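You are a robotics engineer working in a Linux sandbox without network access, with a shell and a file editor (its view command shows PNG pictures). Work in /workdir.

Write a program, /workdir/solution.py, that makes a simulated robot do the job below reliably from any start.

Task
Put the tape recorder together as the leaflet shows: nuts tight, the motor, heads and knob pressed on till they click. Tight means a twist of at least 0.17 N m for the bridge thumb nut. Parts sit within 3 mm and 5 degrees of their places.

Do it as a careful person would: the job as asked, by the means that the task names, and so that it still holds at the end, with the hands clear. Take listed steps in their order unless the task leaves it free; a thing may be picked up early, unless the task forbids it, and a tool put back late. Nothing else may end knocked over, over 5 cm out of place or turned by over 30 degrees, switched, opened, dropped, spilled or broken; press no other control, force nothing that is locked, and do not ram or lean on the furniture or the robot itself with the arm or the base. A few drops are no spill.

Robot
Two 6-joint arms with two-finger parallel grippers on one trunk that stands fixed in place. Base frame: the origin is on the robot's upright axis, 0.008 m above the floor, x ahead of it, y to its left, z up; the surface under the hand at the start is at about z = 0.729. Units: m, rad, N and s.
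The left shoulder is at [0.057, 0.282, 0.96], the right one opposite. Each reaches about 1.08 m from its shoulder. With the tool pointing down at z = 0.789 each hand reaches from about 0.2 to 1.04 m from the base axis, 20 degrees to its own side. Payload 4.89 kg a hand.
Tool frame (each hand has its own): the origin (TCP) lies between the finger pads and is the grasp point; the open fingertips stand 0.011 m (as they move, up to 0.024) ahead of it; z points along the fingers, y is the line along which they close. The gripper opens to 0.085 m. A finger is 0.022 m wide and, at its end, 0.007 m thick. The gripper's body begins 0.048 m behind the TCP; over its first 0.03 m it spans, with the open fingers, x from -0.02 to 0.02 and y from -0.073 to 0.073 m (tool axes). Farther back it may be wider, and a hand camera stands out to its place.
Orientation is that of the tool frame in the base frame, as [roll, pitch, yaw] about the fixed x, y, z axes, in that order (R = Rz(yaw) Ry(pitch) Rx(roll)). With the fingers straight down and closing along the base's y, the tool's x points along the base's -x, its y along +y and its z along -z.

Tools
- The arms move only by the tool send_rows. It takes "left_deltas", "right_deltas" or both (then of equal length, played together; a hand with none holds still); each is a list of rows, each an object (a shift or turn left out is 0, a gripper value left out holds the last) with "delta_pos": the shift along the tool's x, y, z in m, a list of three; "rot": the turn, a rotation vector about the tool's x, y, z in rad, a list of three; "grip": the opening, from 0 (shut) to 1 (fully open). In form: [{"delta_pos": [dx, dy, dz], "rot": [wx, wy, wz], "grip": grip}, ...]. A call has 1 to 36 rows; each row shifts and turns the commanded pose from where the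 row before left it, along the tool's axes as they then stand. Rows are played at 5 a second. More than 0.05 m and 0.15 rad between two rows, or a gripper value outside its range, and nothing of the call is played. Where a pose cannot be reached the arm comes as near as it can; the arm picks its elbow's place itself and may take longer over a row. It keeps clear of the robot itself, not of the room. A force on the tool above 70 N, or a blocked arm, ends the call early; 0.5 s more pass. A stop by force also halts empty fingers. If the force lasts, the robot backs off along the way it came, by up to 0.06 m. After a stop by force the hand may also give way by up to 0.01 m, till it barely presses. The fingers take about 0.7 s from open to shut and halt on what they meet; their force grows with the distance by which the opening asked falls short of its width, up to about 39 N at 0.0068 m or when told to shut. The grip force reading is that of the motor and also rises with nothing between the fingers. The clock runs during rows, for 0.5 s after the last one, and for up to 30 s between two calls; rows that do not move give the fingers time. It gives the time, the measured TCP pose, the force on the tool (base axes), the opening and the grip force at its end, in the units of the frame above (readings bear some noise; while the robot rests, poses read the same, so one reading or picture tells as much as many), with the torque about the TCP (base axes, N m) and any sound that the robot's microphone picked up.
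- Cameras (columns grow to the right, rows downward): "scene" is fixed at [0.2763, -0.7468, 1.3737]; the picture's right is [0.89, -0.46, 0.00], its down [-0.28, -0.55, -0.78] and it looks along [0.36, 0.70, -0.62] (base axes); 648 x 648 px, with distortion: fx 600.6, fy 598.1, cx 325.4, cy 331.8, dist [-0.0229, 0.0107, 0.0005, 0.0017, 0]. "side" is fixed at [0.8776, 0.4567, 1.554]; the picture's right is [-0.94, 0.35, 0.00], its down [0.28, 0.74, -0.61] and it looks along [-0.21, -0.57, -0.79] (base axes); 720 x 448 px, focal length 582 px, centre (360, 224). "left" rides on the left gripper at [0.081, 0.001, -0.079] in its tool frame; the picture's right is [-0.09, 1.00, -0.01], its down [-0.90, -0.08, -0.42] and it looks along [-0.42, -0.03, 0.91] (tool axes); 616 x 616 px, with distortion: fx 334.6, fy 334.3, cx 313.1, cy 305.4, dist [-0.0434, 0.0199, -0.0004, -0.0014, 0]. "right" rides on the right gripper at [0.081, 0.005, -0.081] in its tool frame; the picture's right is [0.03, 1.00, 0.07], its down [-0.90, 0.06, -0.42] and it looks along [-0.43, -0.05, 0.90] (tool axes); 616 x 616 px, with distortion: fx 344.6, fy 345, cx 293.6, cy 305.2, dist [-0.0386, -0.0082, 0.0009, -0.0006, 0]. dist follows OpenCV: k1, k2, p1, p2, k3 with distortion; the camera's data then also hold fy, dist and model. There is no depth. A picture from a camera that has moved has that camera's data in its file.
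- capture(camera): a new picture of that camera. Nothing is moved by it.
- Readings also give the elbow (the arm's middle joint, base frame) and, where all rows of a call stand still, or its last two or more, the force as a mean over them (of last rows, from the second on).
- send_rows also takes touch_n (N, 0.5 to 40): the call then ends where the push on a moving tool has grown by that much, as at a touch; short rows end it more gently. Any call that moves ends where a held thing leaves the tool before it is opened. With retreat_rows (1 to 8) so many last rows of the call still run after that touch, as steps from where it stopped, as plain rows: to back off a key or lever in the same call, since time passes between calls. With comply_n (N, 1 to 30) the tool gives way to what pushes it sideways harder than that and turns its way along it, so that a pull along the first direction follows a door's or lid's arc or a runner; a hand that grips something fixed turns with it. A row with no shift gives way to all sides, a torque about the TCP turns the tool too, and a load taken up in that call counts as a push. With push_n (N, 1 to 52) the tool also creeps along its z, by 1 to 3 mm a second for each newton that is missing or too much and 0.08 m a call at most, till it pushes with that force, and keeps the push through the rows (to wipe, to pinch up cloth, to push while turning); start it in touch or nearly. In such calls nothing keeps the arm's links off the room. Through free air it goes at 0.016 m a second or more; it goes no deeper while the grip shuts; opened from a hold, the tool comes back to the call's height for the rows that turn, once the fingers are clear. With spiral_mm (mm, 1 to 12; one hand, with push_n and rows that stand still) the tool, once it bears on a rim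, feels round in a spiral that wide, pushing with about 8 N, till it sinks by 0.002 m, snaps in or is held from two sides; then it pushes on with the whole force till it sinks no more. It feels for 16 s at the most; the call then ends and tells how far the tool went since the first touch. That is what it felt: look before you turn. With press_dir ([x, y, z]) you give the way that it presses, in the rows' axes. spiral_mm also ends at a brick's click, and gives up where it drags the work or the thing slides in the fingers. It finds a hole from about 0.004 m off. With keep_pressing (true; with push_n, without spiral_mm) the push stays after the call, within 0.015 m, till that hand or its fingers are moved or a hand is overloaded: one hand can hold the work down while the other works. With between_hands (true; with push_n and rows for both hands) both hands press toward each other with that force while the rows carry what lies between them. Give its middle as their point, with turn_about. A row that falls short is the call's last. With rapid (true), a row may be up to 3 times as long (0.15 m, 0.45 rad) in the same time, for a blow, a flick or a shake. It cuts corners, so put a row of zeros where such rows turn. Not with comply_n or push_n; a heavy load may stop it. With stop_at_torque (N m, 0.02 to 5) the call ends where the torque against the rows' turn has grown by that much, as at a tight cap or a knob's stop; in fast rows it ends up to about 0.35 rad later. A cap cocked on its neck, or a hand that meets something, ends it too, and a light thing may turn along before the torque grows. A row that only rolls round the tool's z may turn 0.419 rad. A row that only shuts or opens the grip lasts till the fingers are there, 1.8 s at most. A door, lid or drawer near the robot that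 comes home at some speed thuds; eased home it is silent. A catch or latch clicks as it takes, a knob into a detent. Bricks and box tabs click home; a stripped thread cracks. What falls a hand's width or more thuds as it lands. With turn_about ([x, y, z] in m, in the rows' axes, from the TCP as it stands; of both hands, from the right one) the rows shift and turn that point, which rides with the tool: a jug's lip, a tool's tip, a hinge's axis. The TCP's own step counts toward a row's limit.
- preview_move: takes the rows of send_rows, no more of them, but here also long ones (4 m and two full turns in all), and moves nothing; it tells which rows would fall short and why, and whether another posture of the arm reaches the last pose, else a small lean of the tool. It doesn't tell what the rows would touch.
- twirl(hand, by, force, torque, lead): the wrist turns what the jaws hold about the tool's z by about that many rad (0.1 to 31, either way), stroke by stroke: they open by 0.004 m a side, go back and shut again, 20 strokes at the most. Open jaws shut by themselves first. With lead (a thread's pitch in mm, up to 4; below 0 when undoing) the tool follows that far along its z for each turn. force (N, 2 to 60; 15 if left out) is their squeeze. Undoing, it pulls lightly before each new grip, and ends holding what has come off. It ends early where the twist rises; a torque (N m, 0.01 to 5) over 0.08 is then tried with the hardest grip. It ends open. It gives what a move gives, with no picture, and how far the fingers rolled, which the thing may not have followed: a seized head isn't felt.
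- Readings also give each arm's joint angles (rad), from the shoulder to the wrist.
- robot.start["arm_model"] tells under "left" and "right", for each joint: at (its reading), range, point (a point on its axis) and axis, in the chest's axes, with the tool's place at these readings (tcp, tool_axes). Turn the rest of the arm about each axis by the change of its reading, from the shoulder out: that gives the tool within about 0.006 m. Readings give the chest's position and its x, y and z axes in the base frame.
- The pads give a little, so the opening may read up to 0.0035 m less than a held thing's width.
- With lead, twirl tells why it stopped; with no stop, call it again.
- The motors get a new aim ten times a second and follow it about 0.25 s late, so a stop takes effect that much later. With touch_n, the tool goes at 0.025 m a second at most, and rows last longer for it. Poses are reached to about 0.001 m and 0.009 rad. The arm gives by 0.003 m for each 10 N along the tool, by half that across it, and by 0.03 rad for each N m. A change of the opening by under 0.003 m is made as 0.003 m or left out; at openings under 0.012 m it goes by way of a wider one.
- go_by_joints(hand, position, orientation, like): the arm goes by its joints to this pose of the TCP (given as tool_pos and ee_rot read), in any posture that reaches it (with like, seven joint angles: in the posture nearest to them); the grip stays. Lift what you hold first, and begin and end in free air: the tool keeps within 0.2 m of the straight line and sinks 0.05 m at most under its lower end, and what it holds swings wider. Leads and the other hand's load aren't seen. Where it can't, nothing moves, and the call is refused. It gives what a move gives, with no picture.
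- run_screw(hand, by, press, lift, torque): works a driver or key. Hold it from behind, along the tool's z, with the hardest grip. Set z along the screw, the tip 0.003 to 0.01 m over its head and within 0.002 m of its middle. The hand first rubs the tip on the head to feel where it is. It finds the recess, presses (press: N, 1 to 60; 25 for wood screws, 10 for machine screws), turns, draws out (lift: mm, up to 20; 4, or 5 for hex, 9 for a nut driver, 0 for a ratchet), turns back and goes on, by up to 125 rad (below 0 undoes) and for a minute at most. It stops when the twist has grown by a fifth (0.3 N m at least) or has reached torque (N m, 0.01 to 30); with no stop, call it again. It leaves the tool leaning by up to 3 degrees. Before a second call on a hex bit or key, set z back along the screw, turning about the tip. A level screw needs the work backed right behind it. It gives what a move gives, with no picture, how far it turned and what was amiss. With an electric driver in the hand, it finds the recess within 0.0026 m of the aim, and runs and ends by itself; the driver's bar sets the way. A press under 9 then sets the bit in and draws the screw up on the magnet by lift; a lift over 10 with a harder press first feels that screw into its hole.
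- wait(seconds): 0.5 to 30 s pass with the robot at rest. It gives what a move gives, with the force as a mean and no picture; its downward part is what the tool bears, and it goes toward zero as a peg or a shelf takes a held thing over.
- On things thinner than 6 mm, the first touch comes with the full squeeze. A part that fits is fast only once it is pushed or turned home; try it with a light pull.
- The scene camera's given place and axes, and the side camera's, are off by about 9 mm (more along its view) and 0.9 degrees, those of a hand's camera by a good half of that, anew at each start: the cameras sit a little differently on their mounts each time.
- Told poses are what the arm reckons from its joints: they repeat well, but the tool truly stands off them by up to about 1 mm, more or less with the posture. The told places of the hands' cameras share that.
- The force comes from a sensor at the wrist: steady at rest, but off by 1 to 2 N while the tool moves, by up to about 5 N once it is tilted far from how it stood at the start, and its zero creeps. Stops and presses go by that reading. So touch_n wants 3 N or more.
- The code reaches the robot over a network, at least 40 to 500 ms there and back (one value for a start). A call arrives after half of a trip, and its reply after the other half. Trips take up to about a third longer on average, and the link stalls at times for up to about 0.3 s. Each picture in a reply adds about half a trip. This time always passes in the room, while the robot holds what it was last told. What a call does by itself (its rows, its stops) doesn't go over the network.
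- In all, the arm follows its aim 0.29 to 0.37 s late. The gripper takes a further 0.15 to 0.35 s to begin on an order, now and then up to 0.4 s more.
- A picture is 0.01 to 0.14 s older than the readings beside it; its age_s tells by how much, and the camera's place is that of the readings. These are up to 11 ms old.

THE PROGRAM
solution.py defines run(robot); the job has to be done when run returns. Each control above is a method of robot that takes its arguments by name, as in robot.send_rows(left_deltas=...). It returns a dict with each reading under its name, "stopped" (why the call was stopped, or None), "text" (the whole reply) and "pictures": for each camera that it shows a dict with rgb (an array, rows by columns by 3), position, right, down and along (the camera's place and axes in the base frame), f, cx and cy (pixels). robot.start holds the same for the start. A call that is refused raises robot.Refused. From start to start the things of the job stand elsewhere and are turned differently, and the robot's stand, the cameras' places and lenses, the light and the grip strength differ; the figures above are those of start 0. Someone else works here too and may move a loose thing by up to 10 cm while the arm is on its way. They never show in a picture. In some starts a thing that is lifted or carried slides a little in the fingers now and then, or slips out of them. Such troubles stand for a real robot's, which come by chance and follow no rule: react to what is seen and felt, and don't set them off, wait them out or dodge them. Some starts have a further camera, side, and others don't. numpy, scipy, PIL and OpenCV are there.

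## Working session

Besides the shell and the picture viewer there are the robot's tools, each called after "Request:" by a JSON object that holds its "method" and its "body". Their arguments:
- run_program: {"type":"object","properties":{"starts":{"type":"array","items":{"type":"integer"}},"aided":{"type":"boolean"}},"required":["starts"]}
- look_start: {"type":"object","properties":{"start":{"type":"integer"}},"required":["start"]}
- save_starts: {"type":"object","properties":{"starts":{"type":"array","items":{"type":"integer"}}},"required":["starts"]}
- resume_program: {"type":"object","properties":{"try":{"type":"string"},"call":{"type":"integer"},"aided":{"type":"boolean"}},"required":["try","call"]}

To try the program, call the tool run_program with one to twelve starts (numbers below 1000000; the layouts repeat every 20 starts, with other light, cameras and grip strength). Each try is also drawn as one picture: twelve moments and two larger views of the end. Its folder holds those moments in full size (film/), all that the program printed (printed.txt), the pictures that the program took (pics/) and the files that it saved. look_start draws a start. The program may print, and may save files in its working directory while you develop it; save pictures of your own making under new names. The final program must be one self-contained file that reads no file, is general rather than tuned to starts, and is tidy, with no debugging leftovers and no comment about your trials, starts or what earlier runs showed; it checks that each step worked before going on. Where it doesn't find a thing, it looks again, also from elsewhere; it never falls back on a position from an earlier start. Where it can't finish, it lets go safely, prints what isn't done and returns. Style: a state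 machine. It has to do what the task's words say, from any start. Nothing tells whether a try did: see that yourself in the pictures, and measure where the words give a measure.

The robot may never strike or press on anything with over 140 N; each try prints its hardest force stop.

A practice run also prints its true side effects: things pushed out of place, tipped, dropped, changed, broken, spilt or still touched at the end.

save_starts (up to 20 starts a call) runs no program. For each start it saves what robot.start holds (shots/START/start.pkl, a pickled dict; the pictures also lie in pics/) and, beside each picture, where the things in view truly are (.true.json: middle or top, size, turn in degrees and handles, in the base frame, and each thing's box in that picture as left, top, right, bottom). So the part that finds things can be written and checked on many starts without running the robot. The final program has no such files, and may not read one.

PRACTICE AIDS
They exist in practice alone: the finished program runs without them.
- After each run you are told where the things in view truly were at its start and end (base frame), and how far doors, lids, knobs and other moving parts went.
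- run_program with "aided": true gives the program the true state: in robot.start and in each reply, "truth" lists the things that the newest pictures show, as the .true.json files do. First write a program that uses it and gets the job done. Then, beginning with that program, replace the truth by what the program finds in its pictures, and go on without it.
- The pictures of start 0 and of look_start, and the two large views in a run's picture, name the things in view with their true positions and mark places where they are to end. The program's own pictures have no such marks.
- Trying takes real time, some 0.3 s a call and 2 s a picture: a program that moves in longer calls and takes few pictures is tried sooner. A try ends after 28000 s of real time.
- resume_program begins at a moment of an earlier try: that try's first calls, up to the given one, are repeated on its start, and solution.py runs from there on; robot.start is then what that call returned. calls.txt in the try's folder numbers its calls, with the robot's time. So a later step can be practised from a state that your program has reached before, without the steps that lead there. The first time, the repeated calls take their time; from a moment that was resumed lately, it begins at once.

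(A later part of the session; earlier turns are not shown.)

```bash
cd /workdir && cat parts/70_job.py
```

```text
# ----------------------------------------------------------------------------------------------------------- the job

CARRY_STEP, LOOK_SLACK = 0.015, 0.014
TRIES_PER_STEP = 20
STUCK = 6  # a pull in N that is more than any part weighs
STROKE = 72 * DEG
SNUG, TIGHT, FIRM = 0.1, 0.22, 0.3  # twists in N m


class State(Enum):
    FIND_CASE = auto()
    CALIBRATE = auto()
    TAKE_STOCK = auto()
    CHOOSE = auto()
    HUNT = auto()
    INSPECT = auto()
    GRASP = auto()
    SET_DOWN = auto()
    AIM = auto()
    INSERT = auto()
    PRESS = auto()
    TIGHTEN = auto()
    CHECK = auto()
    RECOVER = auto()
    LEAVE = auto()
    END = auto()


def viewpoint(place, yaw, lean, distance):
    """The tool pose from which its camera looks at a place from that far."""
    axes = tool_axes(yaw, lean)
    return pose(place - axes @ (np.array([0.081, 0, -0.079]) + distance * np.array([-0.42, 0, 0.91])), axes)


class Job:
    """The state machine. Each state is the method of its name, and returns the next state."""

    def __init__(self, robot):
        self.robot, self.bench = robot, Bench()
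        self.arms = [Arm(robot, side) for side in ('left', 'right')]
        self.arm = self.arms[1]
        self.steps, self.tries = list(LEAFLET), Counter()
        self.views, self.part, self.plan = [], None, None
        self.spin, self.fastened = 0.0, False

    def run(self):
        state = State.FIND_CASE
        while state is not State.END:
            state = self.advance(state)

    def advance(self, state):
        self.tries[state] += 1
        if self.tries[state] > TRIES_PER_STEP:
            return State.END if state is State.LEAVE else State.LEAVE
        try:
            return getattr(self, state.name.lower())()
        except Slipped:
            self.part.frame = self.arm.tool @ inverse(self.plan.grasp.tool)
            return State.CHECK if self.at_seat else State.HUNT
        except (Blocked, self.robot.Refused):
            return State.LEAVE if state is State.LEAVE else State.RECOVER

    @property
    def step(self):
        return self.steps[0]

    @property
    def seat(self):
        return self.bench.seat(self.step)

    @property
    def load(self):
        """The held part in the tool's frame, if there is one."""
        return self.part.at(inverse(self.plan.grasp.tool)) if self.arm.held_gap else None

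    @property
    def at_seat(self):
        return apart(self.part.middle, self.seat[:3, 3]) < 0.01

    @property
    def planner(self):
        seat = shifted(self.seat, UP * self.step.slide * self.part.shape.size)
        return Planner(self.bench, self.arms, self.part, seat)

    def above_seat(self, height):
        """The tool pose that holds the part at a height above its seat."""
        return shifted(spun(self.seat, self.spin), UP * height) @ self.plan.grasp.tool

    # ------------------------------------------------------------------------------------------- moving and looking

    def use(self, arm):
        if arm is not self.arm:
            self.go(self.arm.parking)
            self.arm = arm

    def go(self, goal, gap=None):
        """Goes up, across and gently down to the goal; slowly, if the hand holds something."""
        arm = self.arm
        way = Room(self.bench, self.load and self.part).way(arm, goal, hand_shape(round(max(arm.gap, gap or 0), 2)), self.load)
        if not (arm.move(way[0], step=CARRY_STEP) and arm.move(*way[1:], step=CARRY_STEP if self.load else ROW_STEP, gap=gap)
                and (way[-1][2, 3] < goal[2, 3] + 0.001 or arm.move(goal, step=0.005, touch_n=7))
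                and np.linalg.norm((arm.tool - goal)[:3, 3]) < 0.01):
            self.bench.shunned.append(goal)
            raise Blocked

    def look_from(self, tool):
        self.go(self.arm.within_reach(tool, LOOK_SLACK), FULL_GAP)
        return self.arm.look()

    def look_around(self, middle):
        """Pictures of the side of the mat that belongs to the arm in use."""
        shifts = np.array([(-0.17, 0.09, 0.19), (-0.17, 0.29, 0.19), (0, 0.29, 0.24), (0.1, 0.25, 0.32)])
        return [self.look_from(pose(middle + shift * (1, self.arm.sign, 1), tool_axes(0))) for shift in shifts]

    def look_at(self, thing, distance, count=2):
        """Pictures of a thing from different sides."""
        room, views, others = Room(self.bench), [], [other for other in self.bench.assembly if other is not thing]
        stands = list(itertools.product(full_circle(24), (20 * DEG, 0, 35 * DEG, -20 * DEG)))
        wanted = [viewpoint(thing.middle, yaw, lean, distance) for yaw, lean in stands]
        tools = [self.arm.within_reach(room.raised(tool), LOOK_SLACK) for tool in wanted]
        hidden = [1 - in_sight(thing.corners[::8] + UP * 0.003, apply(tool, (0.081, 0, -0.079)), others).mean()
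                  for tool in tools]
        yaws, leans = np.transpose(stands)
        costs = 4 * np.array(hidden) + 1.5 * np.abs(leans - 20 * DEG) \
            + [60 * apart(tool[:3, 3], wish[:3, 3]) for tool, wish in zip(tools, wanted)]
        for _ in range(count):
            index = room.easiest(self.arm, tools, hand_shape(FULL_GAP), costs)[1]
            if index is not None:
                views.append(self.look_from(tools[index]))
                costs += 2 * np.maximum(np.cos(yaws - yaws[index]) + 0.3, 0)
        return views

    def nearest_arm(self, place):
        return min(self.arms, key=lambda arm: apart(arm.base, place) + 0.1 * (arm is not self.arm))

    def push(self, forces):
        """Stirs the part into its seat, pushes harder and harder till it clicks, and eases off.

        The push slants toward the shoulder, as the arm gives way outward under it.
        """
        arm, axes = self.arm, self.arm.tool[:3, :3]
        way = unit(0.17 * unit((arm.base - arm.tool[:3, 3]) * (1, 1, 0)) - UP)
        stir = [{'delta_pos': (2 * MM * step @ axes).tolist()} for step in np.diff(COMPASS, axis=0, prepend=0, append=0)]
        for force in forces:
            arm.send(stir * (force == forces[0]) + [STILL] * 4, push_n=force, press_dir=(way @ axes).tolist())
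            if arm.clicked or arm.stopped:
                break
        arm.lift(max(arm.force[2], 0) * 0.5 * MM)

    # --------------------------------------------------------------------------------------------------- the states

    def find_case(self):
        turn_number = self.tries[State.FIND_CASE] - 1
        place = WORK_MIDDLE + (-0.1, 0.15, 0.34) + (0.07 * COMPASS[5 * turn_number % 16] if turn_number else 0)
        self.views = []
        for arm in self.arms:
            self.use(arm)
            self.views.append(self.look_from(pose(place * (1, arm.sign, 1), tool_axes(0))))
            learn_mat_colour(arm, self.views, self.bench.level)
        case, scale = find_case(self.views, WORK_MIDDLE, 0.33, np.arange(0.89, 1.12, 0.037))
        if case.score < 0.1:
            return State.FIND_CASE
        self.bench.scale, self.bench.assembly = scale, [case]
        return State.CALIBRATE

    def calibrate(self):
        bench, case, scales = self.bench, self.bench.case, []
        for arm in self.arms[::-1]:
            self.use(arm)
            middle, yaw = case.frame[:3, 3], heading(case.middle - arm.base)
            views = [view for view in self.views if view.arm is arm]
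            for axes, distance in ((tool_axes(yaw - 70 * DEG), 0.12), (tool_axes(yaw + 70 * DEG), 0.12),
                                   (tool_axes(yaw, 25 * DEG), 0.15)):
                views.append(self.look_from(pose(middle + UP * 0.03 - axes @ (-0.02, 0, distance), axes)))
            views += self.look_around(middle)
            case = max((grade(lock_on(case.at(spun(case.frame, angle)), views[3], 0.025, 0.03), views[3:4])
                        for angle in (0, np.pi)), key=lambda each: each.score)
            case, scale = calibrate(arm, views[:5], Thing(CASE, bench.shape(CASE), case.frame), bench.scale)
            learn_mat_colour(arm, views, case.frame[2, 3])
            if grade(case, views).score < 0.14:
                arm.camera_fix = np.eye(4)
                return State.FIND_CASE
            scales.append(scale)
            self.views += views[1:]
        bench.level, bench.scale = case.frame[2, 3], np.mean(scales)
        bench.assembly = [Thing(CASE, bench.shape(CASE), case.frame)]
        return State.TAKE_STOCK

    def take_stock(self):
        """Maps the bench and finds the loose parts; when it comes to this again, it looks from other places."""
        bench, turn_number = self.bench, self.tries[State.TAKE_STOCK]
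        again = bench.mat.any()
        if turn_number > 4:
            return State.LEAVE
        if again:
            self.views = []
            for arm in sorted(self.arms, key=lambda arm: arm is not self.arm):
                self.use(arm)
                self.views += self.look_at(bench.case, 0.28, 3)
                self.views += self.look_around(bench.case.frame[:3, 3] + 0.04 * COMPASS[5 * turn_number % 16])
            bench.track_case(self.views[:3])
        bench.loose, self.part = [], None
        bench.chart(self.views)
        mat, kind = distance_from(bench.mat) < 0.035 * turn_number, self.step.kind
        bench.take_stock([step.kind for step in self.steps], self.views, mat)
        if again and not any(thing.kind is kind and thing.score > SURE_SCORE for thing in bench.loose):
            bench.loose = [thing for thing in bench.loose if thing.kind is not kind]
            bench.seek(kind, self.views, mat, bench.case.middle)
        return State.CHOOSE

    def choose(self):
        """Takes the next step of the leaflet, and the nearest part for it."""
        if not self.steps:
            return State.LEAVE
        parts = [thing for thing in self.bench.loose if thing.kind is self.step.kind]
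        self.part = min(parts, key=lambda part: apart(part.middle, self.seat[:3, 3]), default=None) \
            or self.bench.follow_lead(self.step.kind)
        return State.INSPECT if self.part else State.TAKE_STOCK

    def hunt(self):
        """Looks around the place where the part was last known."""
        bench, lost = self.bench, self.part
        bench.loose.remove(lost)
        self.part = None
        lost.frame[2, 3] = bench.level
        self.views = self.look_at(lost, 0.28, 3)
        bench.track_case(self.views)
        bench.seek(lost.kind, self.views, bench.around(lost.middle, 0.14) & (distance_from(bench.mat) < 0.1), lost.middle)
        return State.CHOOSE

    def inspect(self):
        """Looks closely at the part, and plans its next carry."""
        bench, part = self.bench, self.part
        self.use(self.nearest_arm(part.middle))
        self.views = self.look_at(part, 0.15 + part.shape.extent, 3 if len(part.kind.twins) > 2 else 2)
        seen = locate(part, self.views, bench.assembly)
        if seen.score < LEAST_SCORE * (1 if self.tries[State.INSPECT] % 5 else 1.5):
            bench.decoys.append(part.at(part.frame.copy()))
            if part.score > SURE_SCORE:
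                return State.HUNT
            bench.loose.remove(part)
            return State.CHOOSE
        part.frame, part.score = seen.frame, max(part.score, seen.score)
        self.plan = self.planner.plan(self.arm)
        return State.GRASP if self.plan.arm else State.INSPECT if self.tries[State.INSPECT] % 3 else State.TAKE_STOCK

    def grasp(self):
        part, plan, arm, blockers = self.part, self.plan, self.plan.arm, self.bench.assembly
        self.use(arm)
        self.bench.shunned.append(plan.pick)
        self.spin = heading((inverse(self.seat) @ plan.put @ inverse(plan.grasp.tool))[:3, 0])
        part.frame = plan.pick @ inverse(plan.grasp.tool)
        fingertips = apply(plan.pick, hand_shape(plan.grasp.width).edge_points)[:, 2].min()
        self.go(shifted(plan.pick, UP * (part.corners[:, 2].max() + 0.012 - fingertips)), plan.grasp.width + plan.play)
        views, unloaded = [arm.look(2 * MM)], arm.force[2]
        seen = fit(part.at(part.frame), views, (2, 2, 0.1, 0.3, 0.3, 2), blockers, (5, 4, 3, 2))
        if grade(seen, views, blockers).score < LEAST_SCORE / 3:
            return State.INSPECT
        part.frame, pick = seen.frame, seen.frame @ plan.grasp.tool
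        if not arm.move(pick, step=0.005, touch_n=6) and arm.tool[2, 3] > pick[2, 3] + 0.001:
            raise Blocked
        arm.grip(plan.grasp.width - SQUEEZE)
        if not -0.004 < arm.gap - plan.grasp.width < 0.002:
            arm.grip(max(arm.gap, plan.grasp.width) + plan.play)
            return State.INSPECT
        arm.held_gap, error = arm.gap, inverse(pick) @ arm.tool
        plan.grasp.tool = plan.grasp.tool @ pose(error[:3, 3] * (1, 0, 1), turn(turn_vector(error[:3, :3]) * Y))
        arm.lift(0.008, step=0.004)
        if arm.force[2] < unloaded - STUCK:
            arm.lift(-0.008, step=0.004)
            arm.let_go(PUT_PLAY)
            raise Blocked
        self.bench.shunned.pop()
        return State.AIM if plan.to_seat else State.SET_DOWN

    def set_down(self):
        arm, plan = self.arm, self.plan
        self.go(shifted(plan.put, UP * 0.008))
        arm.sink(plan.put[2, 3] - 0.003, 3, step=0.002)
        self.part.frame = arm.tool @ inverse(plan.grasp.tool)
        arm.let_go(PICK_PLAY)
        return State.INSPECT

    def aim(self):
        """Looks at the seat from two sides, and at how the part sits in the fingers."""
        arm, bench, part, grasp = self.arm, self.bench, self.part, self.plan.grasp
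        height = self.step.entry * part.shape.size + 0.009
        room, spins = Room(bench, part), np.array([90, -90, 60, -60, 0]) * DEG
        tools = [room.raised(spun(self.above_seat(height), spin), self.load) for spin in spins]
        index = room.easiest(arm, tools, grasp.hand(0), 2 * np.cos(spins))[1]
        views = []
        for first in (True, False):
            self.go(tools[-1 if index is None else index] if first else self.above_seat(height))
            views.append(arm.look())
            part.frame = arm.tool @ inverse(grasp.tool)
            views[-1].loads, before = [part.at(part.frame)], self.seat
            if not bench.track_case(views) and not first:
                raise Blocked
            if apart(before[:3, 3], self.seat[:3, 3]) > 0.01:
                return State.AIM
        if self.step.holder is BRIDGE:
            bridge = bench.holder(self.step)
            fit(bridge, views, (1, 1, 0.5, 0.3, 0.3, 1), bench.assembly[bench.assembly.index(bridge) + 1:])
        share, seen = in_fingers(part, views[1])
        if share < 0.17 and not self.tries[State.RECOVER]:
            raise Blocked
        part.frame, grasp.tool = seen.frame, inverse(seen.frame) @ arm.tool
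        return State.INSERT

    def insert(self):
        """Lowers the part on to its pin, feeling round for it if need be, and lets go only once it is caught there."""
        arm, step, size = self.arm, self.step, self.part.shape.size
        clicks, home = step.fastening is Fastening.CLICK, self.above_seat(0)[2, 3]
        caught = home + min(0.75 * step.entry, 13) * size
        lowest = home + (step.slide * size or -0.002)
        slack = 0.004 if step.fastening is Fastening.NONE else 9.5 * size
        arm.clicked = self.fastened = False
        arm.settle(self.above_seat(step.entry * size + 0.003))
        if not any(arm.sink(lowest, 8) < slack for _ in range(3)) and (clicks or arm.tool[2, 3] > caught):
            arm.send([STILL] * 3, push_n=10, spiral_mm=3, press_dir=(-arm.tool[2, :3]).tolist())
            arm.sink(lowest, 8)
        if clicks and not arm.clicked and arm.tool[2, 3] < max(caught, lowest + slack):
            self.push((14, 22, 30))
        if arm.tool[2, 3] > caught and not arm.clicked and arm.lift(0.008, touch_n=STUCK):
            return State.AIM if self.tries[State.INSERT] % 2 else State.RECOVER
        self.part.frame = arm.tool @ inverse(self.plan.grasp.tool)
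        arm.let_go(PUT_PLAY)
        self.fastened = step.fastening is Fastening.NONE or arm.clicked
        return State.CHECK

    def press(self):
        """Presses the part home with the shut fingertips."""
        arm, top = self.arm, apply(self.part.frame, UP * self.part.shape.height)
        stands = list(itertools.product(full_circle(24), (0, 15 * DEG, -15 * DEG)))
        tools = [pose(top, tool_axes(yaw, lean)) @ pose((-0.006 * np.sign(lean), 0, -tip_reach(0))) for yaw, lean in stands]
        tool = tools[Room(self.bench, self.part).easiest(arm, tools, hand_shape(0), [4 * abs(lean) for _, lean in stands])[1] or 0]
        self.go(shifted(tool, UP * 0.008), 0.0)
        arm.sink(tool[2, 3] - 0.004, 4)
        self.push((14, 25, 35, 50))
        self.fastened = arm.clicked or self.tries[State.PRESS] > 1
        return State.CHECK

    def tighten(self):
        """Runs the nut down in strokes that keep the fingers off the pin beside it, then twists it tight."""
        arm, width = self.arm, 2 * self.part.shape.radius
        place = apply(self.seat, UP * (7.5 * self.bench.scale * MM + tip_reach(width)))
        pins = [self.bench.seat(step)[:3, 3] - place for step in LEAFLET if step.kind is GUIDE]
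        tools = [pose(place, tool_axes(heading(min(pins, key=np.linalg.norm)) + flip)) for flip in (0, np.pi)]
        arm, middle = min(itertools.product(self.arms, tools), key=lambda choice: (choice[0] is not arm) + sum(
            choice[0].effort(spun(choice[1], side * STROKE / 2)) for side in (-1, 0, 1)))
        self.use(arm)
        start = spun(middle, STROKE / 2)

        def twist(torque):
            arm.grip(width + 0.006)
            arm.move(start)
            arm.grip(0)
            arm.send(roll_rows(0.72, ROWS_PER_CALL), stop_at_torque=torque)
            return 'torque' in arm.stopped

        self.go(start, width + 0.006)
        for _ in range(45):
            back = wrapped(tool_yaw(arm.tool) - tool_yaw(start))
            arm.send([grip_row(width + 0.006), *roll_rows(back, 4), STILL, grip_row(width - 0.002), *roll_rows(STROKE, 4)],
                     stop_at_torque=SNUG)
            self.fastened = bool(arm.stopped) and twist(TIGHT)
            if self.fastened:
                twist(FIRM)
                twist(FIRM)
                break
        arm.grip(width + 0.006)
        return State.CHECK

    def check(self):
        """Looks whether the part is on its pin, and how far down."""
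        bench, part, step = self.bench, self.part, self.step
        self.views = self.look_at(part.at(self.seat), 0.13 + part.shape.extent)
        bench.track_case(self.views, [part.at(self.seat)])
        lifts = np.arange(0, step.entry + 2, 1.5) * bench.scale * MM
        seen = max((grade(part.at(shifted(self.seat, UP * lift)), self.views, bench.assembly) for lift in lifts),
                   key=lambda each: each.score)
        grade(fit(seen, self.views, (0.7, 0.7, 1.5, 2, 2, 3), bench.assembly), self.views, bench.assembly)
        if seen.score < 0.5 * LEAST_SCORE:
            return State.HUNT
        part.frame = seen.frame
        short = np.linalg.norm(seen.middle - part.at(self.seat).middle)
        home = short < 0.0025 and seen.tilt < 4 * DEG
        if step.fastening is not Fastening.NONE and not (home and self.fastened) and short < 0.009:
            return State.PRESS if step.fastening is Fastening.CLICK else State.TIGHTEN
        if not home:
            return State.INSPECT
        bench.loose.remove(part)
        bench.assembly.append(part)
        self.steps.pop(0)
        self.part, bench.shunned, self.tries, self.fastened = None, [], Counter(), False
        return State.CHOOSE

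    def recover(self):
        """Backs off from what the hand met; a held part is set down to be taken anew."""
        arm = self.arm
        arm.lift(0.02)
        if not self.bench.mat.any():
            return State.FIND_CASE
        if arm.held_gap:
            self.bench.bare &= ~self.bench.around(arm.tool[:3, 3], 0.02)
            self.plan.put = self.planner.set_down(arm, self.plan.grasp)[1]
            self.plan.put = self.plan.pick if self.plan.put is None else self.plan.put
            return State.SET_DOWN
        return State.CHOOSE if not self.part else State.CHECK if self.at_seat else State.INSPECT

    def leave(self):
        if self.steps and self.tries[State.LEAVE] == 1:
            print('Not fitted:', ', '.join(step.kind.name for step in self.steps))
        if self.arm.held_gap:
            self.plan.put = self.plan.pick
            self.set_down()
        self.go(self.arm.parking, FULL_GAP)
        return State.END


def run(robot):
    Job(robot).run()
```

```bash
cd /workdir && cat parts/10_geometry.py parts/20_shape.py parts/25_kinds.py
```

```text
"""Assembles the tape recorder in the order of its leaflet.

Every part is known as a few cylinders and boxes. Their outlines are fitted to the pictures of the hand cameras, which
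gives each pose; the job itself is the state machine at the end of this file.
"""
import functools
import itertools
from collections import Counter
from dataclasses import dataclass, replace
from enum import Enum, auto

import cv2
import numpy as np
from scipy.spatial import cKDTree
from scipy.spatial.transform import Rotation

MM = 0.001
DEG = np.pi / 180
X, Y, UP = np.eye(3)


# ---------------------------------------------------------------------------------------------------------- geometry

def pose(position=(0, 0, 0), axes=np.eye(3)):
    result = np.eye(4)
    result[:3, :3] = axes
    result[:3, 3] = position
    return result


def turn(vector):
    """The rotation matrix of a rotation vector."""
    return cv2.Rodrigues(np.asarray(vector, float))[0]


def turn_vector(axes):
    return Rotation.from_matrix(axes).as_rotvec()


def inverse(frame):
    return np.linalg.inv(frame)


def apply(frame, points):
    return np.asarray(points) @ frame[:3, :3].T + frame[:3, 3]


def shifted(frame, shift):
    return pose(frame[:3, 3] + shift, frame[:3, :3])


def spun(frame, angle):
    """The frame turned about the upright through its origin."""
    return pose(frame[:3, 3], turn(UP * angle) @ frame[:3, :3])


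def unit(vectors):
    return vectors / np.maximum(np.linalg.norm(vectors, axis=-1, keepdims=True), 1e-12)


def heading(vector):
    return np.arctan2(vector[1], vector[0])


def wrapped(angle):
    return (angle + np.pi) % (2 * np.pi) - np.pi


def angle_between(first, second):
    return np.arccos(np.clip(unit(first) @ unit(second), -1, 1))


def apart(first, second):
    """The level distance of two points."""
    return np.hypot(first[0] - second[0], first[1] - second[1])


def full_circle(count):
    return np.arange(count) * 2 * np.pi / count


def tool_yaw(tool):
    return wrapped(heading(tool[:3, 1]) - np.pi / 2)


def tool_axes(yaw, lean=0.0):
    """The tool pointing down with its camera looking toward yaw; a positive lean tips the fingers that way too."""
    return turn(UP * yaw) @ turn(-Y * lean) @ np.diag([-1.0, 1.0, -1.0])


# ------------------------------------------------------------------------------------------------------------ shapes

@dataclass
class Round:
    """An upright cylinder, in mm; without height it is a mark or a hole's mouth."""
    radius: float
    bottom: float
    top: float
    paint: str
    x: float = 0.0
    y: float = 0.0
    outlined: bool = True


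@dataclass
class Block:
    """A box, in mm; flat in one direction it is a mark or a socket's mouth."""
    length: float
    width: float
    bottom: float
    top: float
    paint: str
    x: float = 0.0
    y: float = 0.0
    outlined: bool = True


class Shape:
    """A rigid thing made of rounds and blocks, scaled to metres."""

    def __init__(self, pieces, scale=1.0):
        self.size = size = scale * MM
        self.pieces = pieces
        self.is_round = np.array([isinstance(piece, Round) for piece in pieces])
        self.middles = size * np.array([(piece.x, piece.y, (piece.bottom + piece.top) / 2) for piece in pieces])
        self.halves = size * np.array([
            (*((piece.radius, piece.radius) if is_round else (piece.length / 2, piece.width / 2)),
             (piece.top - piece.bottom) / 2) for piece, is_round in zip(pieces, self.is_round)])
        self.solid = self.halves.min(axis=1) > 0
        self.height = (self.middles + self.halves)[:, 2].max()
        self.radius = self.halves[:, :2].max()
        self.middle = UP * self.height / 2
        self.extent = np.linalg.norm(np.abs(self.middles - self.middle) + self.halves, axis=1).max()
        edges = [(np.empty((0, 3)), np.empty((0, 3)))]
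        edges += [self._rims(i) if self.is_round[i] else self._borders(i)
                  for i, piece in enumerate(pieces) if piece.outlined]
        self.edge_points, self.edge_ways = (np.vstack(column) for column in zip(*edges))
        spots = [self._spots(i) for i in range(len(pieces))]
        self.spots = np.vstack(spots)
        self.paints = np.repeat([piece.paint for piece in pieces], [len(points) for points in spots])

    def _rims(self, index):
        radius, _, half = self.halves[index]
        count = int(np.clip(round(self.pieces[index].radius / 3) * 8, 16, 40))
        angles = full_circle(count)
        outward = np.column_stack([np.cos(angles), np.sin(angles), 0 * angles])
        levels = (-half, half) if half > 0 else (0.0,)
        points = [self.middles[index] + radius * outward + UP * level for level in levels]
        return np.vstack(points), np.tile(np.cross(UP, outward), (len(levels), 1))

    def _borders(self, index):
        half = self.halves[index]
        points, ways = [], []
        for axis in np.flatnonzero(half):
            count = int(np.clip(round(np.sqrt(half[axis] / MM)) * 2, 2, 24))
            for corner in itertools.product(*[{0.0} if i == axis else {-half[i], half[i]} for i in range(3)]):
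                steps = (2 * np.arange(count) + 1 - count) / (count + 0.5) * half[axis]
                points.append(self.middles[index] + corner + np.outer(steps, np.eye(3)[axis]))
                ways.append(np.tile(np.eye(3)[axis], (count, 1)))
        return np.vstack(points), np.vstack(ways)

    def _spots(self, index):
        """Points on the faces of a piece where its paint is looked for."""
        if self.is_round[index]:
            ring = [(np.cos(angle), np.sin(angle)) for angle in full_circle(8)]
            rings = ((0.8, -1), (1, 0), (0.8, 1)) if self.solid[index] else ((0.8, 0),)
            spots = [(x * part, y * part, z) for x, y in ring for part, z in rings]
        else:
            spots = [np.roll((side, a, b), axis) for axis in range(3) for side in (-1, 1)
                     for a in (-0.6, 0.6) for b in (-0.6, 0.6) if self.solid[index] or not self.halves[index, axis]]
        return self.middles[index] + np.unique(np.array(spots) * self.halves[index], axis=0)

    def edges(self, eye):
        """Points and directions of all edges, with the flanks that the cylinders show to the eye."""
        tall = self.is_round & (self.halves[:, 2] > 1.6 * MM)
        middles, halves = self.middles[tall], self.halves[tall]
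        toward = (eye - middles) * (1, 1, 0)
        cosine = np.minimum(halves[:, :1] / np.maximum(np.linalg.norm(toward, axis=1, keepdims=True), 1e-9), 1)
        toward = unit(toward)
        flanks = [middles + halves[:, :1] * (cosine * toward + side * np.sqrt(1 - cosine ** 2) * np.cross(UP, toward))
                  + UP * halves[:, 2:] * level for side in (-1, 1) for level in (-0.72, -0.36, 0, 0.36, 0.72)]
        return np.vstack([self.edge_points, *flanks]), np.vstack([self.edge_ways, np.tile(UP, (10 * len(middles), 1))])

    def hides(self, points, eye, margin=-0.1 * MM):
        """Which points the solid pieces, grown by the margin, hide from the eye."""
        halves, is_round = self.halves[self.solid] + margin, self.is_round[self.solid]
        start = points[:, None] - self.middles[self.solid]
        ray = (eye - points)[:, None] + 1e-12
        first, second = (-halves - start) / ray, (halves - start) / ray
        enter, leave = np.minimum(first, second).max(axis=2), np.maximum(first, second).min(axis=2)
        level = (ray[..., :2] ** 2).sum(axis=2)
        nearest = -(start[..., :2] * ray[..., :2]).sum(axis=2) / level
        chord = np.sqrt(np.maximum(nearest ** 2 - ((start[..., :2] ** 2).sum(axis=2) - halves[:, 0] ** 2) / level, 0))
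        enter = np.where(is_round, np.maximum(enter, nearest - chord), enter)
        leave = np.where(is_round, np.minimum(leave, nearest + chord), leave)
        return (np.minimum(leave, 1) > np.maximum(enter, 0)).any(axis=1)

    def distances(self, points):
        """The distance of each point from each solid piece, below zero inside it."""
        offset = np.abs(points[:, None] - self.middles[self.solid])
        outside = offset - self.halves[self.solid]
        is_round = self.is_round[self.solid]
        outside[:, is_round, 0] = np.hypot(offset[:, is_round, 0], offset[:, is_round, 1]) \
            - self.halves[self.solid][is_round, 0]
        outside[:, is_round, 1] = -1
        return np.linalg.norm(np.maximum(outside, 0), axis=2) + np.minimum(outside.max(axis=2), 0)


def tip_reach(gap):
    """How far the fingertips stand ahead of the TCP at an opening; they swing on links of 57 mm."""
    return np.sqrt(0.057 ** 2 - ((gap - 0.0127) / 2) ** 2) - 0.0326


def finger_pieces(gap):
    half, tip = gap / 2 / MM, tip_reach(gap) / MM
    pieces = []
    for side in (-1, 1):
        pieces += [Block(22, 7.5, tip - 38, tip, 'black', y=side * (half + 3.75)),
                   Block(16, 14, tip - 38, tip - 7, 'black', y=side * (half + 7)),
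                   Block(28, 38, tip - 52, tip - 36, 'black', y=side * (half + 19))]
    return pieces + [Block(40, 127 + half / 2, -95, tip - 48, 'black')]


@functools.lru_cache
def hand_shape(*gaps):
    """The room that the gripper takes at these openings, with its camera's bracket and its flange."""
    fingers = [piece for gap in gaps for piece in finger_pieces(gap)]
    return Shape([*fingers, Block(160, 60, -125, -80, '', x=19), Round(46, -190, -85, '')])


# --------------------------------------------------------------------------------------------------- the kit's parts
# Sizes are in mm for a kit of scale one. The case's x points to the right and its y to the back.

ROUND = 36
SHADE = 'shade'  # the paint of a mark or socket, which is only darker than the face around it
DECK, WASHER, PILLAR, PLATE = 32.0, 33.0, 52.6, 4.0
SUPPLY, TAKE_UP, MOTOR_HOLE = (-50.1, 42.4), (50.1, 42.4), (-28.0, -4.0)
IDLER_PIN, FLYWHEEL_PIN, KNOB_PIN = (-6.4, -11.55), (34.0, -26.0), (98.1, 6.1)
STUDS = ((-72.0, -40.0), (72.0, -40.0))
BRIDGE_MIDDLE = (0.0, -38.0)
BRIDGE_HOLES, GUIDE_PINS = ((-72.0, -2.0), (72.0, -2.0)), ((-52.0, 13.0), (56.0, 13.0))
CAPSTAN_HOLE, ROLLER_PIN, ERASE_PEG, PLAY_PEG = (34.0, 12.0), (34.0, -1.0), (-28.0, 8.0), (0.0, 8.0)


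@dataclass(eq=False)
class Kind:
    """A sort of part."""
    name: str
    pieces: list  # the first is the one to grip
    key_paint: str
    rests: tuple = (0,)  # the tilts about its x at which it may lie, the usual one first
    twins: tuple = ((0, 0, 0),)  # the turns after which only small marks tell it from itself
    spins: int = ROUND  # in how many turns about its axis it is the same
    tips: float = 2.0  # how high above its foot the fingertips grip it when it stands
    ledge: float = 0.0  # the height of a shoulder that the fingers can't pass

    @property
    def is_round(self):
        return self.spins == ROUND


def pin(place, top):
    return [Round(6.2, WASHER, WASHER, '', *place), Round(2.95, WASHER, top - 2.3, '', *place),
            Round(2.0, top - 2.3, top, '', *place, outlined=False)]


def stud(place):
    return [Round(5.8, DECK, PILLAR, '', *place), Round(3.0, PILLAR, 67.5, '', *place),
            Round(2.0, 67.5, 69.5, '', *place, outlined=False)]


def head(name, paint):
    marks = [Block(3, 0, 5, 13, SHADE, y=side * 6.5) for side in (-1, 1)]
    pieces = [Block(17, 13, 0, 17, paint), Block(12, 8, 0, 0, SHADE), *marks]
    return Kind(name, pieces, paint, (90, 0), tuple((0, roll, 0) for roll in range(0, 360, 90)), spins=2, tips=5)


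def bore(radius, height, paint=''):
    return [Round(radius, level, level, paint) for level in (0, height)]


def wheel(name, radius, height, core, paint, hole):
    faces = [*bore(core, height, paint), *bore(hole, height)]
    return Kind(name, [Round(radius, 0, height, 'black'), *faces], 'black', (0, 90), tips=5.5)


def reel(name, paint, core):
    pieces = [Round(29, 0, 1.5, ''), Round(29, 10.5, 12, paint), core, Round(3.6, 12, 12, '')]
    return Kind(name, pieces, paint, (0, 90), tips=-0.3)


CASE = Kind('case', [
    Block(225.7, 154.6, 0, DECK, 'cream', y=0.4, outlined=False), Block(225.7, 154.6, DECK, DECK, '', y=0.4),
    Block(232.1, 161, 32.9, 32.9, '', y=0.4), Round(13.4, DECK, DECK, '', *MOTOR_HOLE),
    *[Block(3.2, 161, 0, 32.9, 'red', side * 114.45, 0.4, False) for side in (-1, 1)],
    *[Block(232.1, 3.2, 0, 32.9, 'red', 0, 0.4 + side * 78.9, False) for side in (-1, 1)],
    *pin(SUPPLY, 72), *pin(TAKE_UP, 72), *pin(IDLER_PIN, 49.5), *pin(FLYWHEEL_PIN, 45.5), *pin(KNOB_PIN, 46.5),
    *stud(STUDS[0]), *stud(STUDS[1])], 'red', spins=1)
BRIDGE = Kind('bridge', [
    Block(168, 42, 0, PLATE, 'dark'), Round(3.95, PLATE, PLATE, '', *CAPSTAN_HOLE),
    *[Round(3.6, PLATE, PLATE, '', *place) for place in BRIDGE_HOLES],
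    *[Round(2.75, PLATE, 18, '', *place) for place in (*GUIDE_PINS, ROLLER_PIN)],
    *[Round(2.0, 18, 20, '', *place, outlined=False) for place in (*GUIDE_PINS, ROLLER_PIN)],
    *[Block(9, 5, PLATE, 11.5, '', *place) for place in (ERASE_PEG, PLAY_PEG)]],
    'dark', twins=((0, 0, 0), (0, 0, 180)), spins=1, tips=-1.2)
FLYWHEEL = Kind('flywheel', [Round(26.7, 0, 14, 'brass'), Round(3, 14, 40, ''), Round(2, 40, 42, '', outlined=False)],
                'brass', (0, 131, 180))
MOTOR = Kind('motor', [Round(6.8, 24, 38, 'brass'), Round(15.7, 22, 24, 'steel'), Round(13, 0, 22, 'steel')],
             'brass', (82, 0, 180), tips=25, ledge=25)
PLATTER = Kind('platter', [Round(19.7, 0, 12, 'blue'), Round(8.6, 12, 18, 'blue'), *bore(3.1, 18)], 'blue', (0, 90, 180))
NUT = Kind('thumb nut', [Round(10.5, 5, 15, 'steel'), Round(7, 0, 5, 'steel'), *bore(3.3, 15)],
           'steel', (0, 90, 180), tips=6.5)
GUIDE = Kind('tape guide', [Round(6.5, 0, 1.9, 'green'), Round(5.5, 1.9, 12.1, 'green', outlined=False),
                            Round(6.5, 12.1, 14, 'green'), *bore(3.65, 14)], 'green', (0, 90), tips=7)
KNOB = Kind('knob', [Round(10, 0, 16, 'orange'), Round(8.5, 16, 17, 'orange', outlined=False), Round(4, 0, 0, '')],
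            'orange', (0, 90), ((0, 0, 0), (180, 0, 0)), tips=4)
IDLER, ROLLER = wheel('idler', 15, 12, 10.8, 'yellow', 3.9), wheel('pinch roller', 9.25, 12.7, 5.7, 'brass', 3.65)
ERASE_HEAD, PLAY_HEAD = head('erase head', 'red'), head('play head', 'steel')
FULL_REEL = reel('full reel', 'tan', Round(27, 1.5, 10.5, '', outlined=False))
EMPTY_REEL = reel('empty reel', 'white', Round(11, 1.5, 10.5, '', outlined=False))


class Fastening(Enum):
    NONE = auto()
    CLICK = auto()
    THREAD = auto()


@dataclass(eq=False)
class Step:
    """A part's seat on the case or on the bridge, and how high above it the part's foot meets the pin or hole."""
    kind: Kind
    holder: Kind
    place: tuple
    level: float
    entry: float
    fastening: Fastening = Fastening.NONE
    slide: float = 0.0  # how far it slides down its pin by itself, as the fingers have no room lower down


LEAFLET = [
    Step(MOTOR, CASE, MOTOR_HOLE, 10, 22, Fastening.CLICK), Step(FLYWHEEL, CASE, FLYWHEEL_PIN, WASHER, 13),
    Step(IDLER, CASE, IDLER_PIN, WASHER + 1, 16),
    Step(PLATTER, CASE, SUPPLY, WASHER, 39), Step(PLATTER, CASE, TAKE_UP, WASHER, 39),
    Step(BRIDGE, CASE, BRIDGE_MIDDLE, PILLAR, 23),
    *[Step(NUT, CASE, place, PILLAR + PLATE, 13, Fastening.THREAD) for place in STUDS],
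    Step(PLAY_HEAD, BRIDGE, PLAY_PEG, PLATE, 8, Fastening.CLICK),
    Step(ERASE_HEAD, BRIDGE, ERASE_PEG, PLATE, 8, Fastening.CLICK),
    *[Step(GUIDE, BRIDGE, place, PLATE, 16, slide=8.5) for place in GUIDE_PINS],
    Step(ROLLER, BRIDGE, ROLLER_PIN, PLATE, 19, slide=9),
    Step(EMPTY_REEL, CASE, TAKE_UP, 51, 21), Step(FULL_REEL, CASE, SUPPLY, 51, 21),
    Step(KNOB, CASE, KNOB_PIN, WASHER, 14, Fastening.CLICK)]
```

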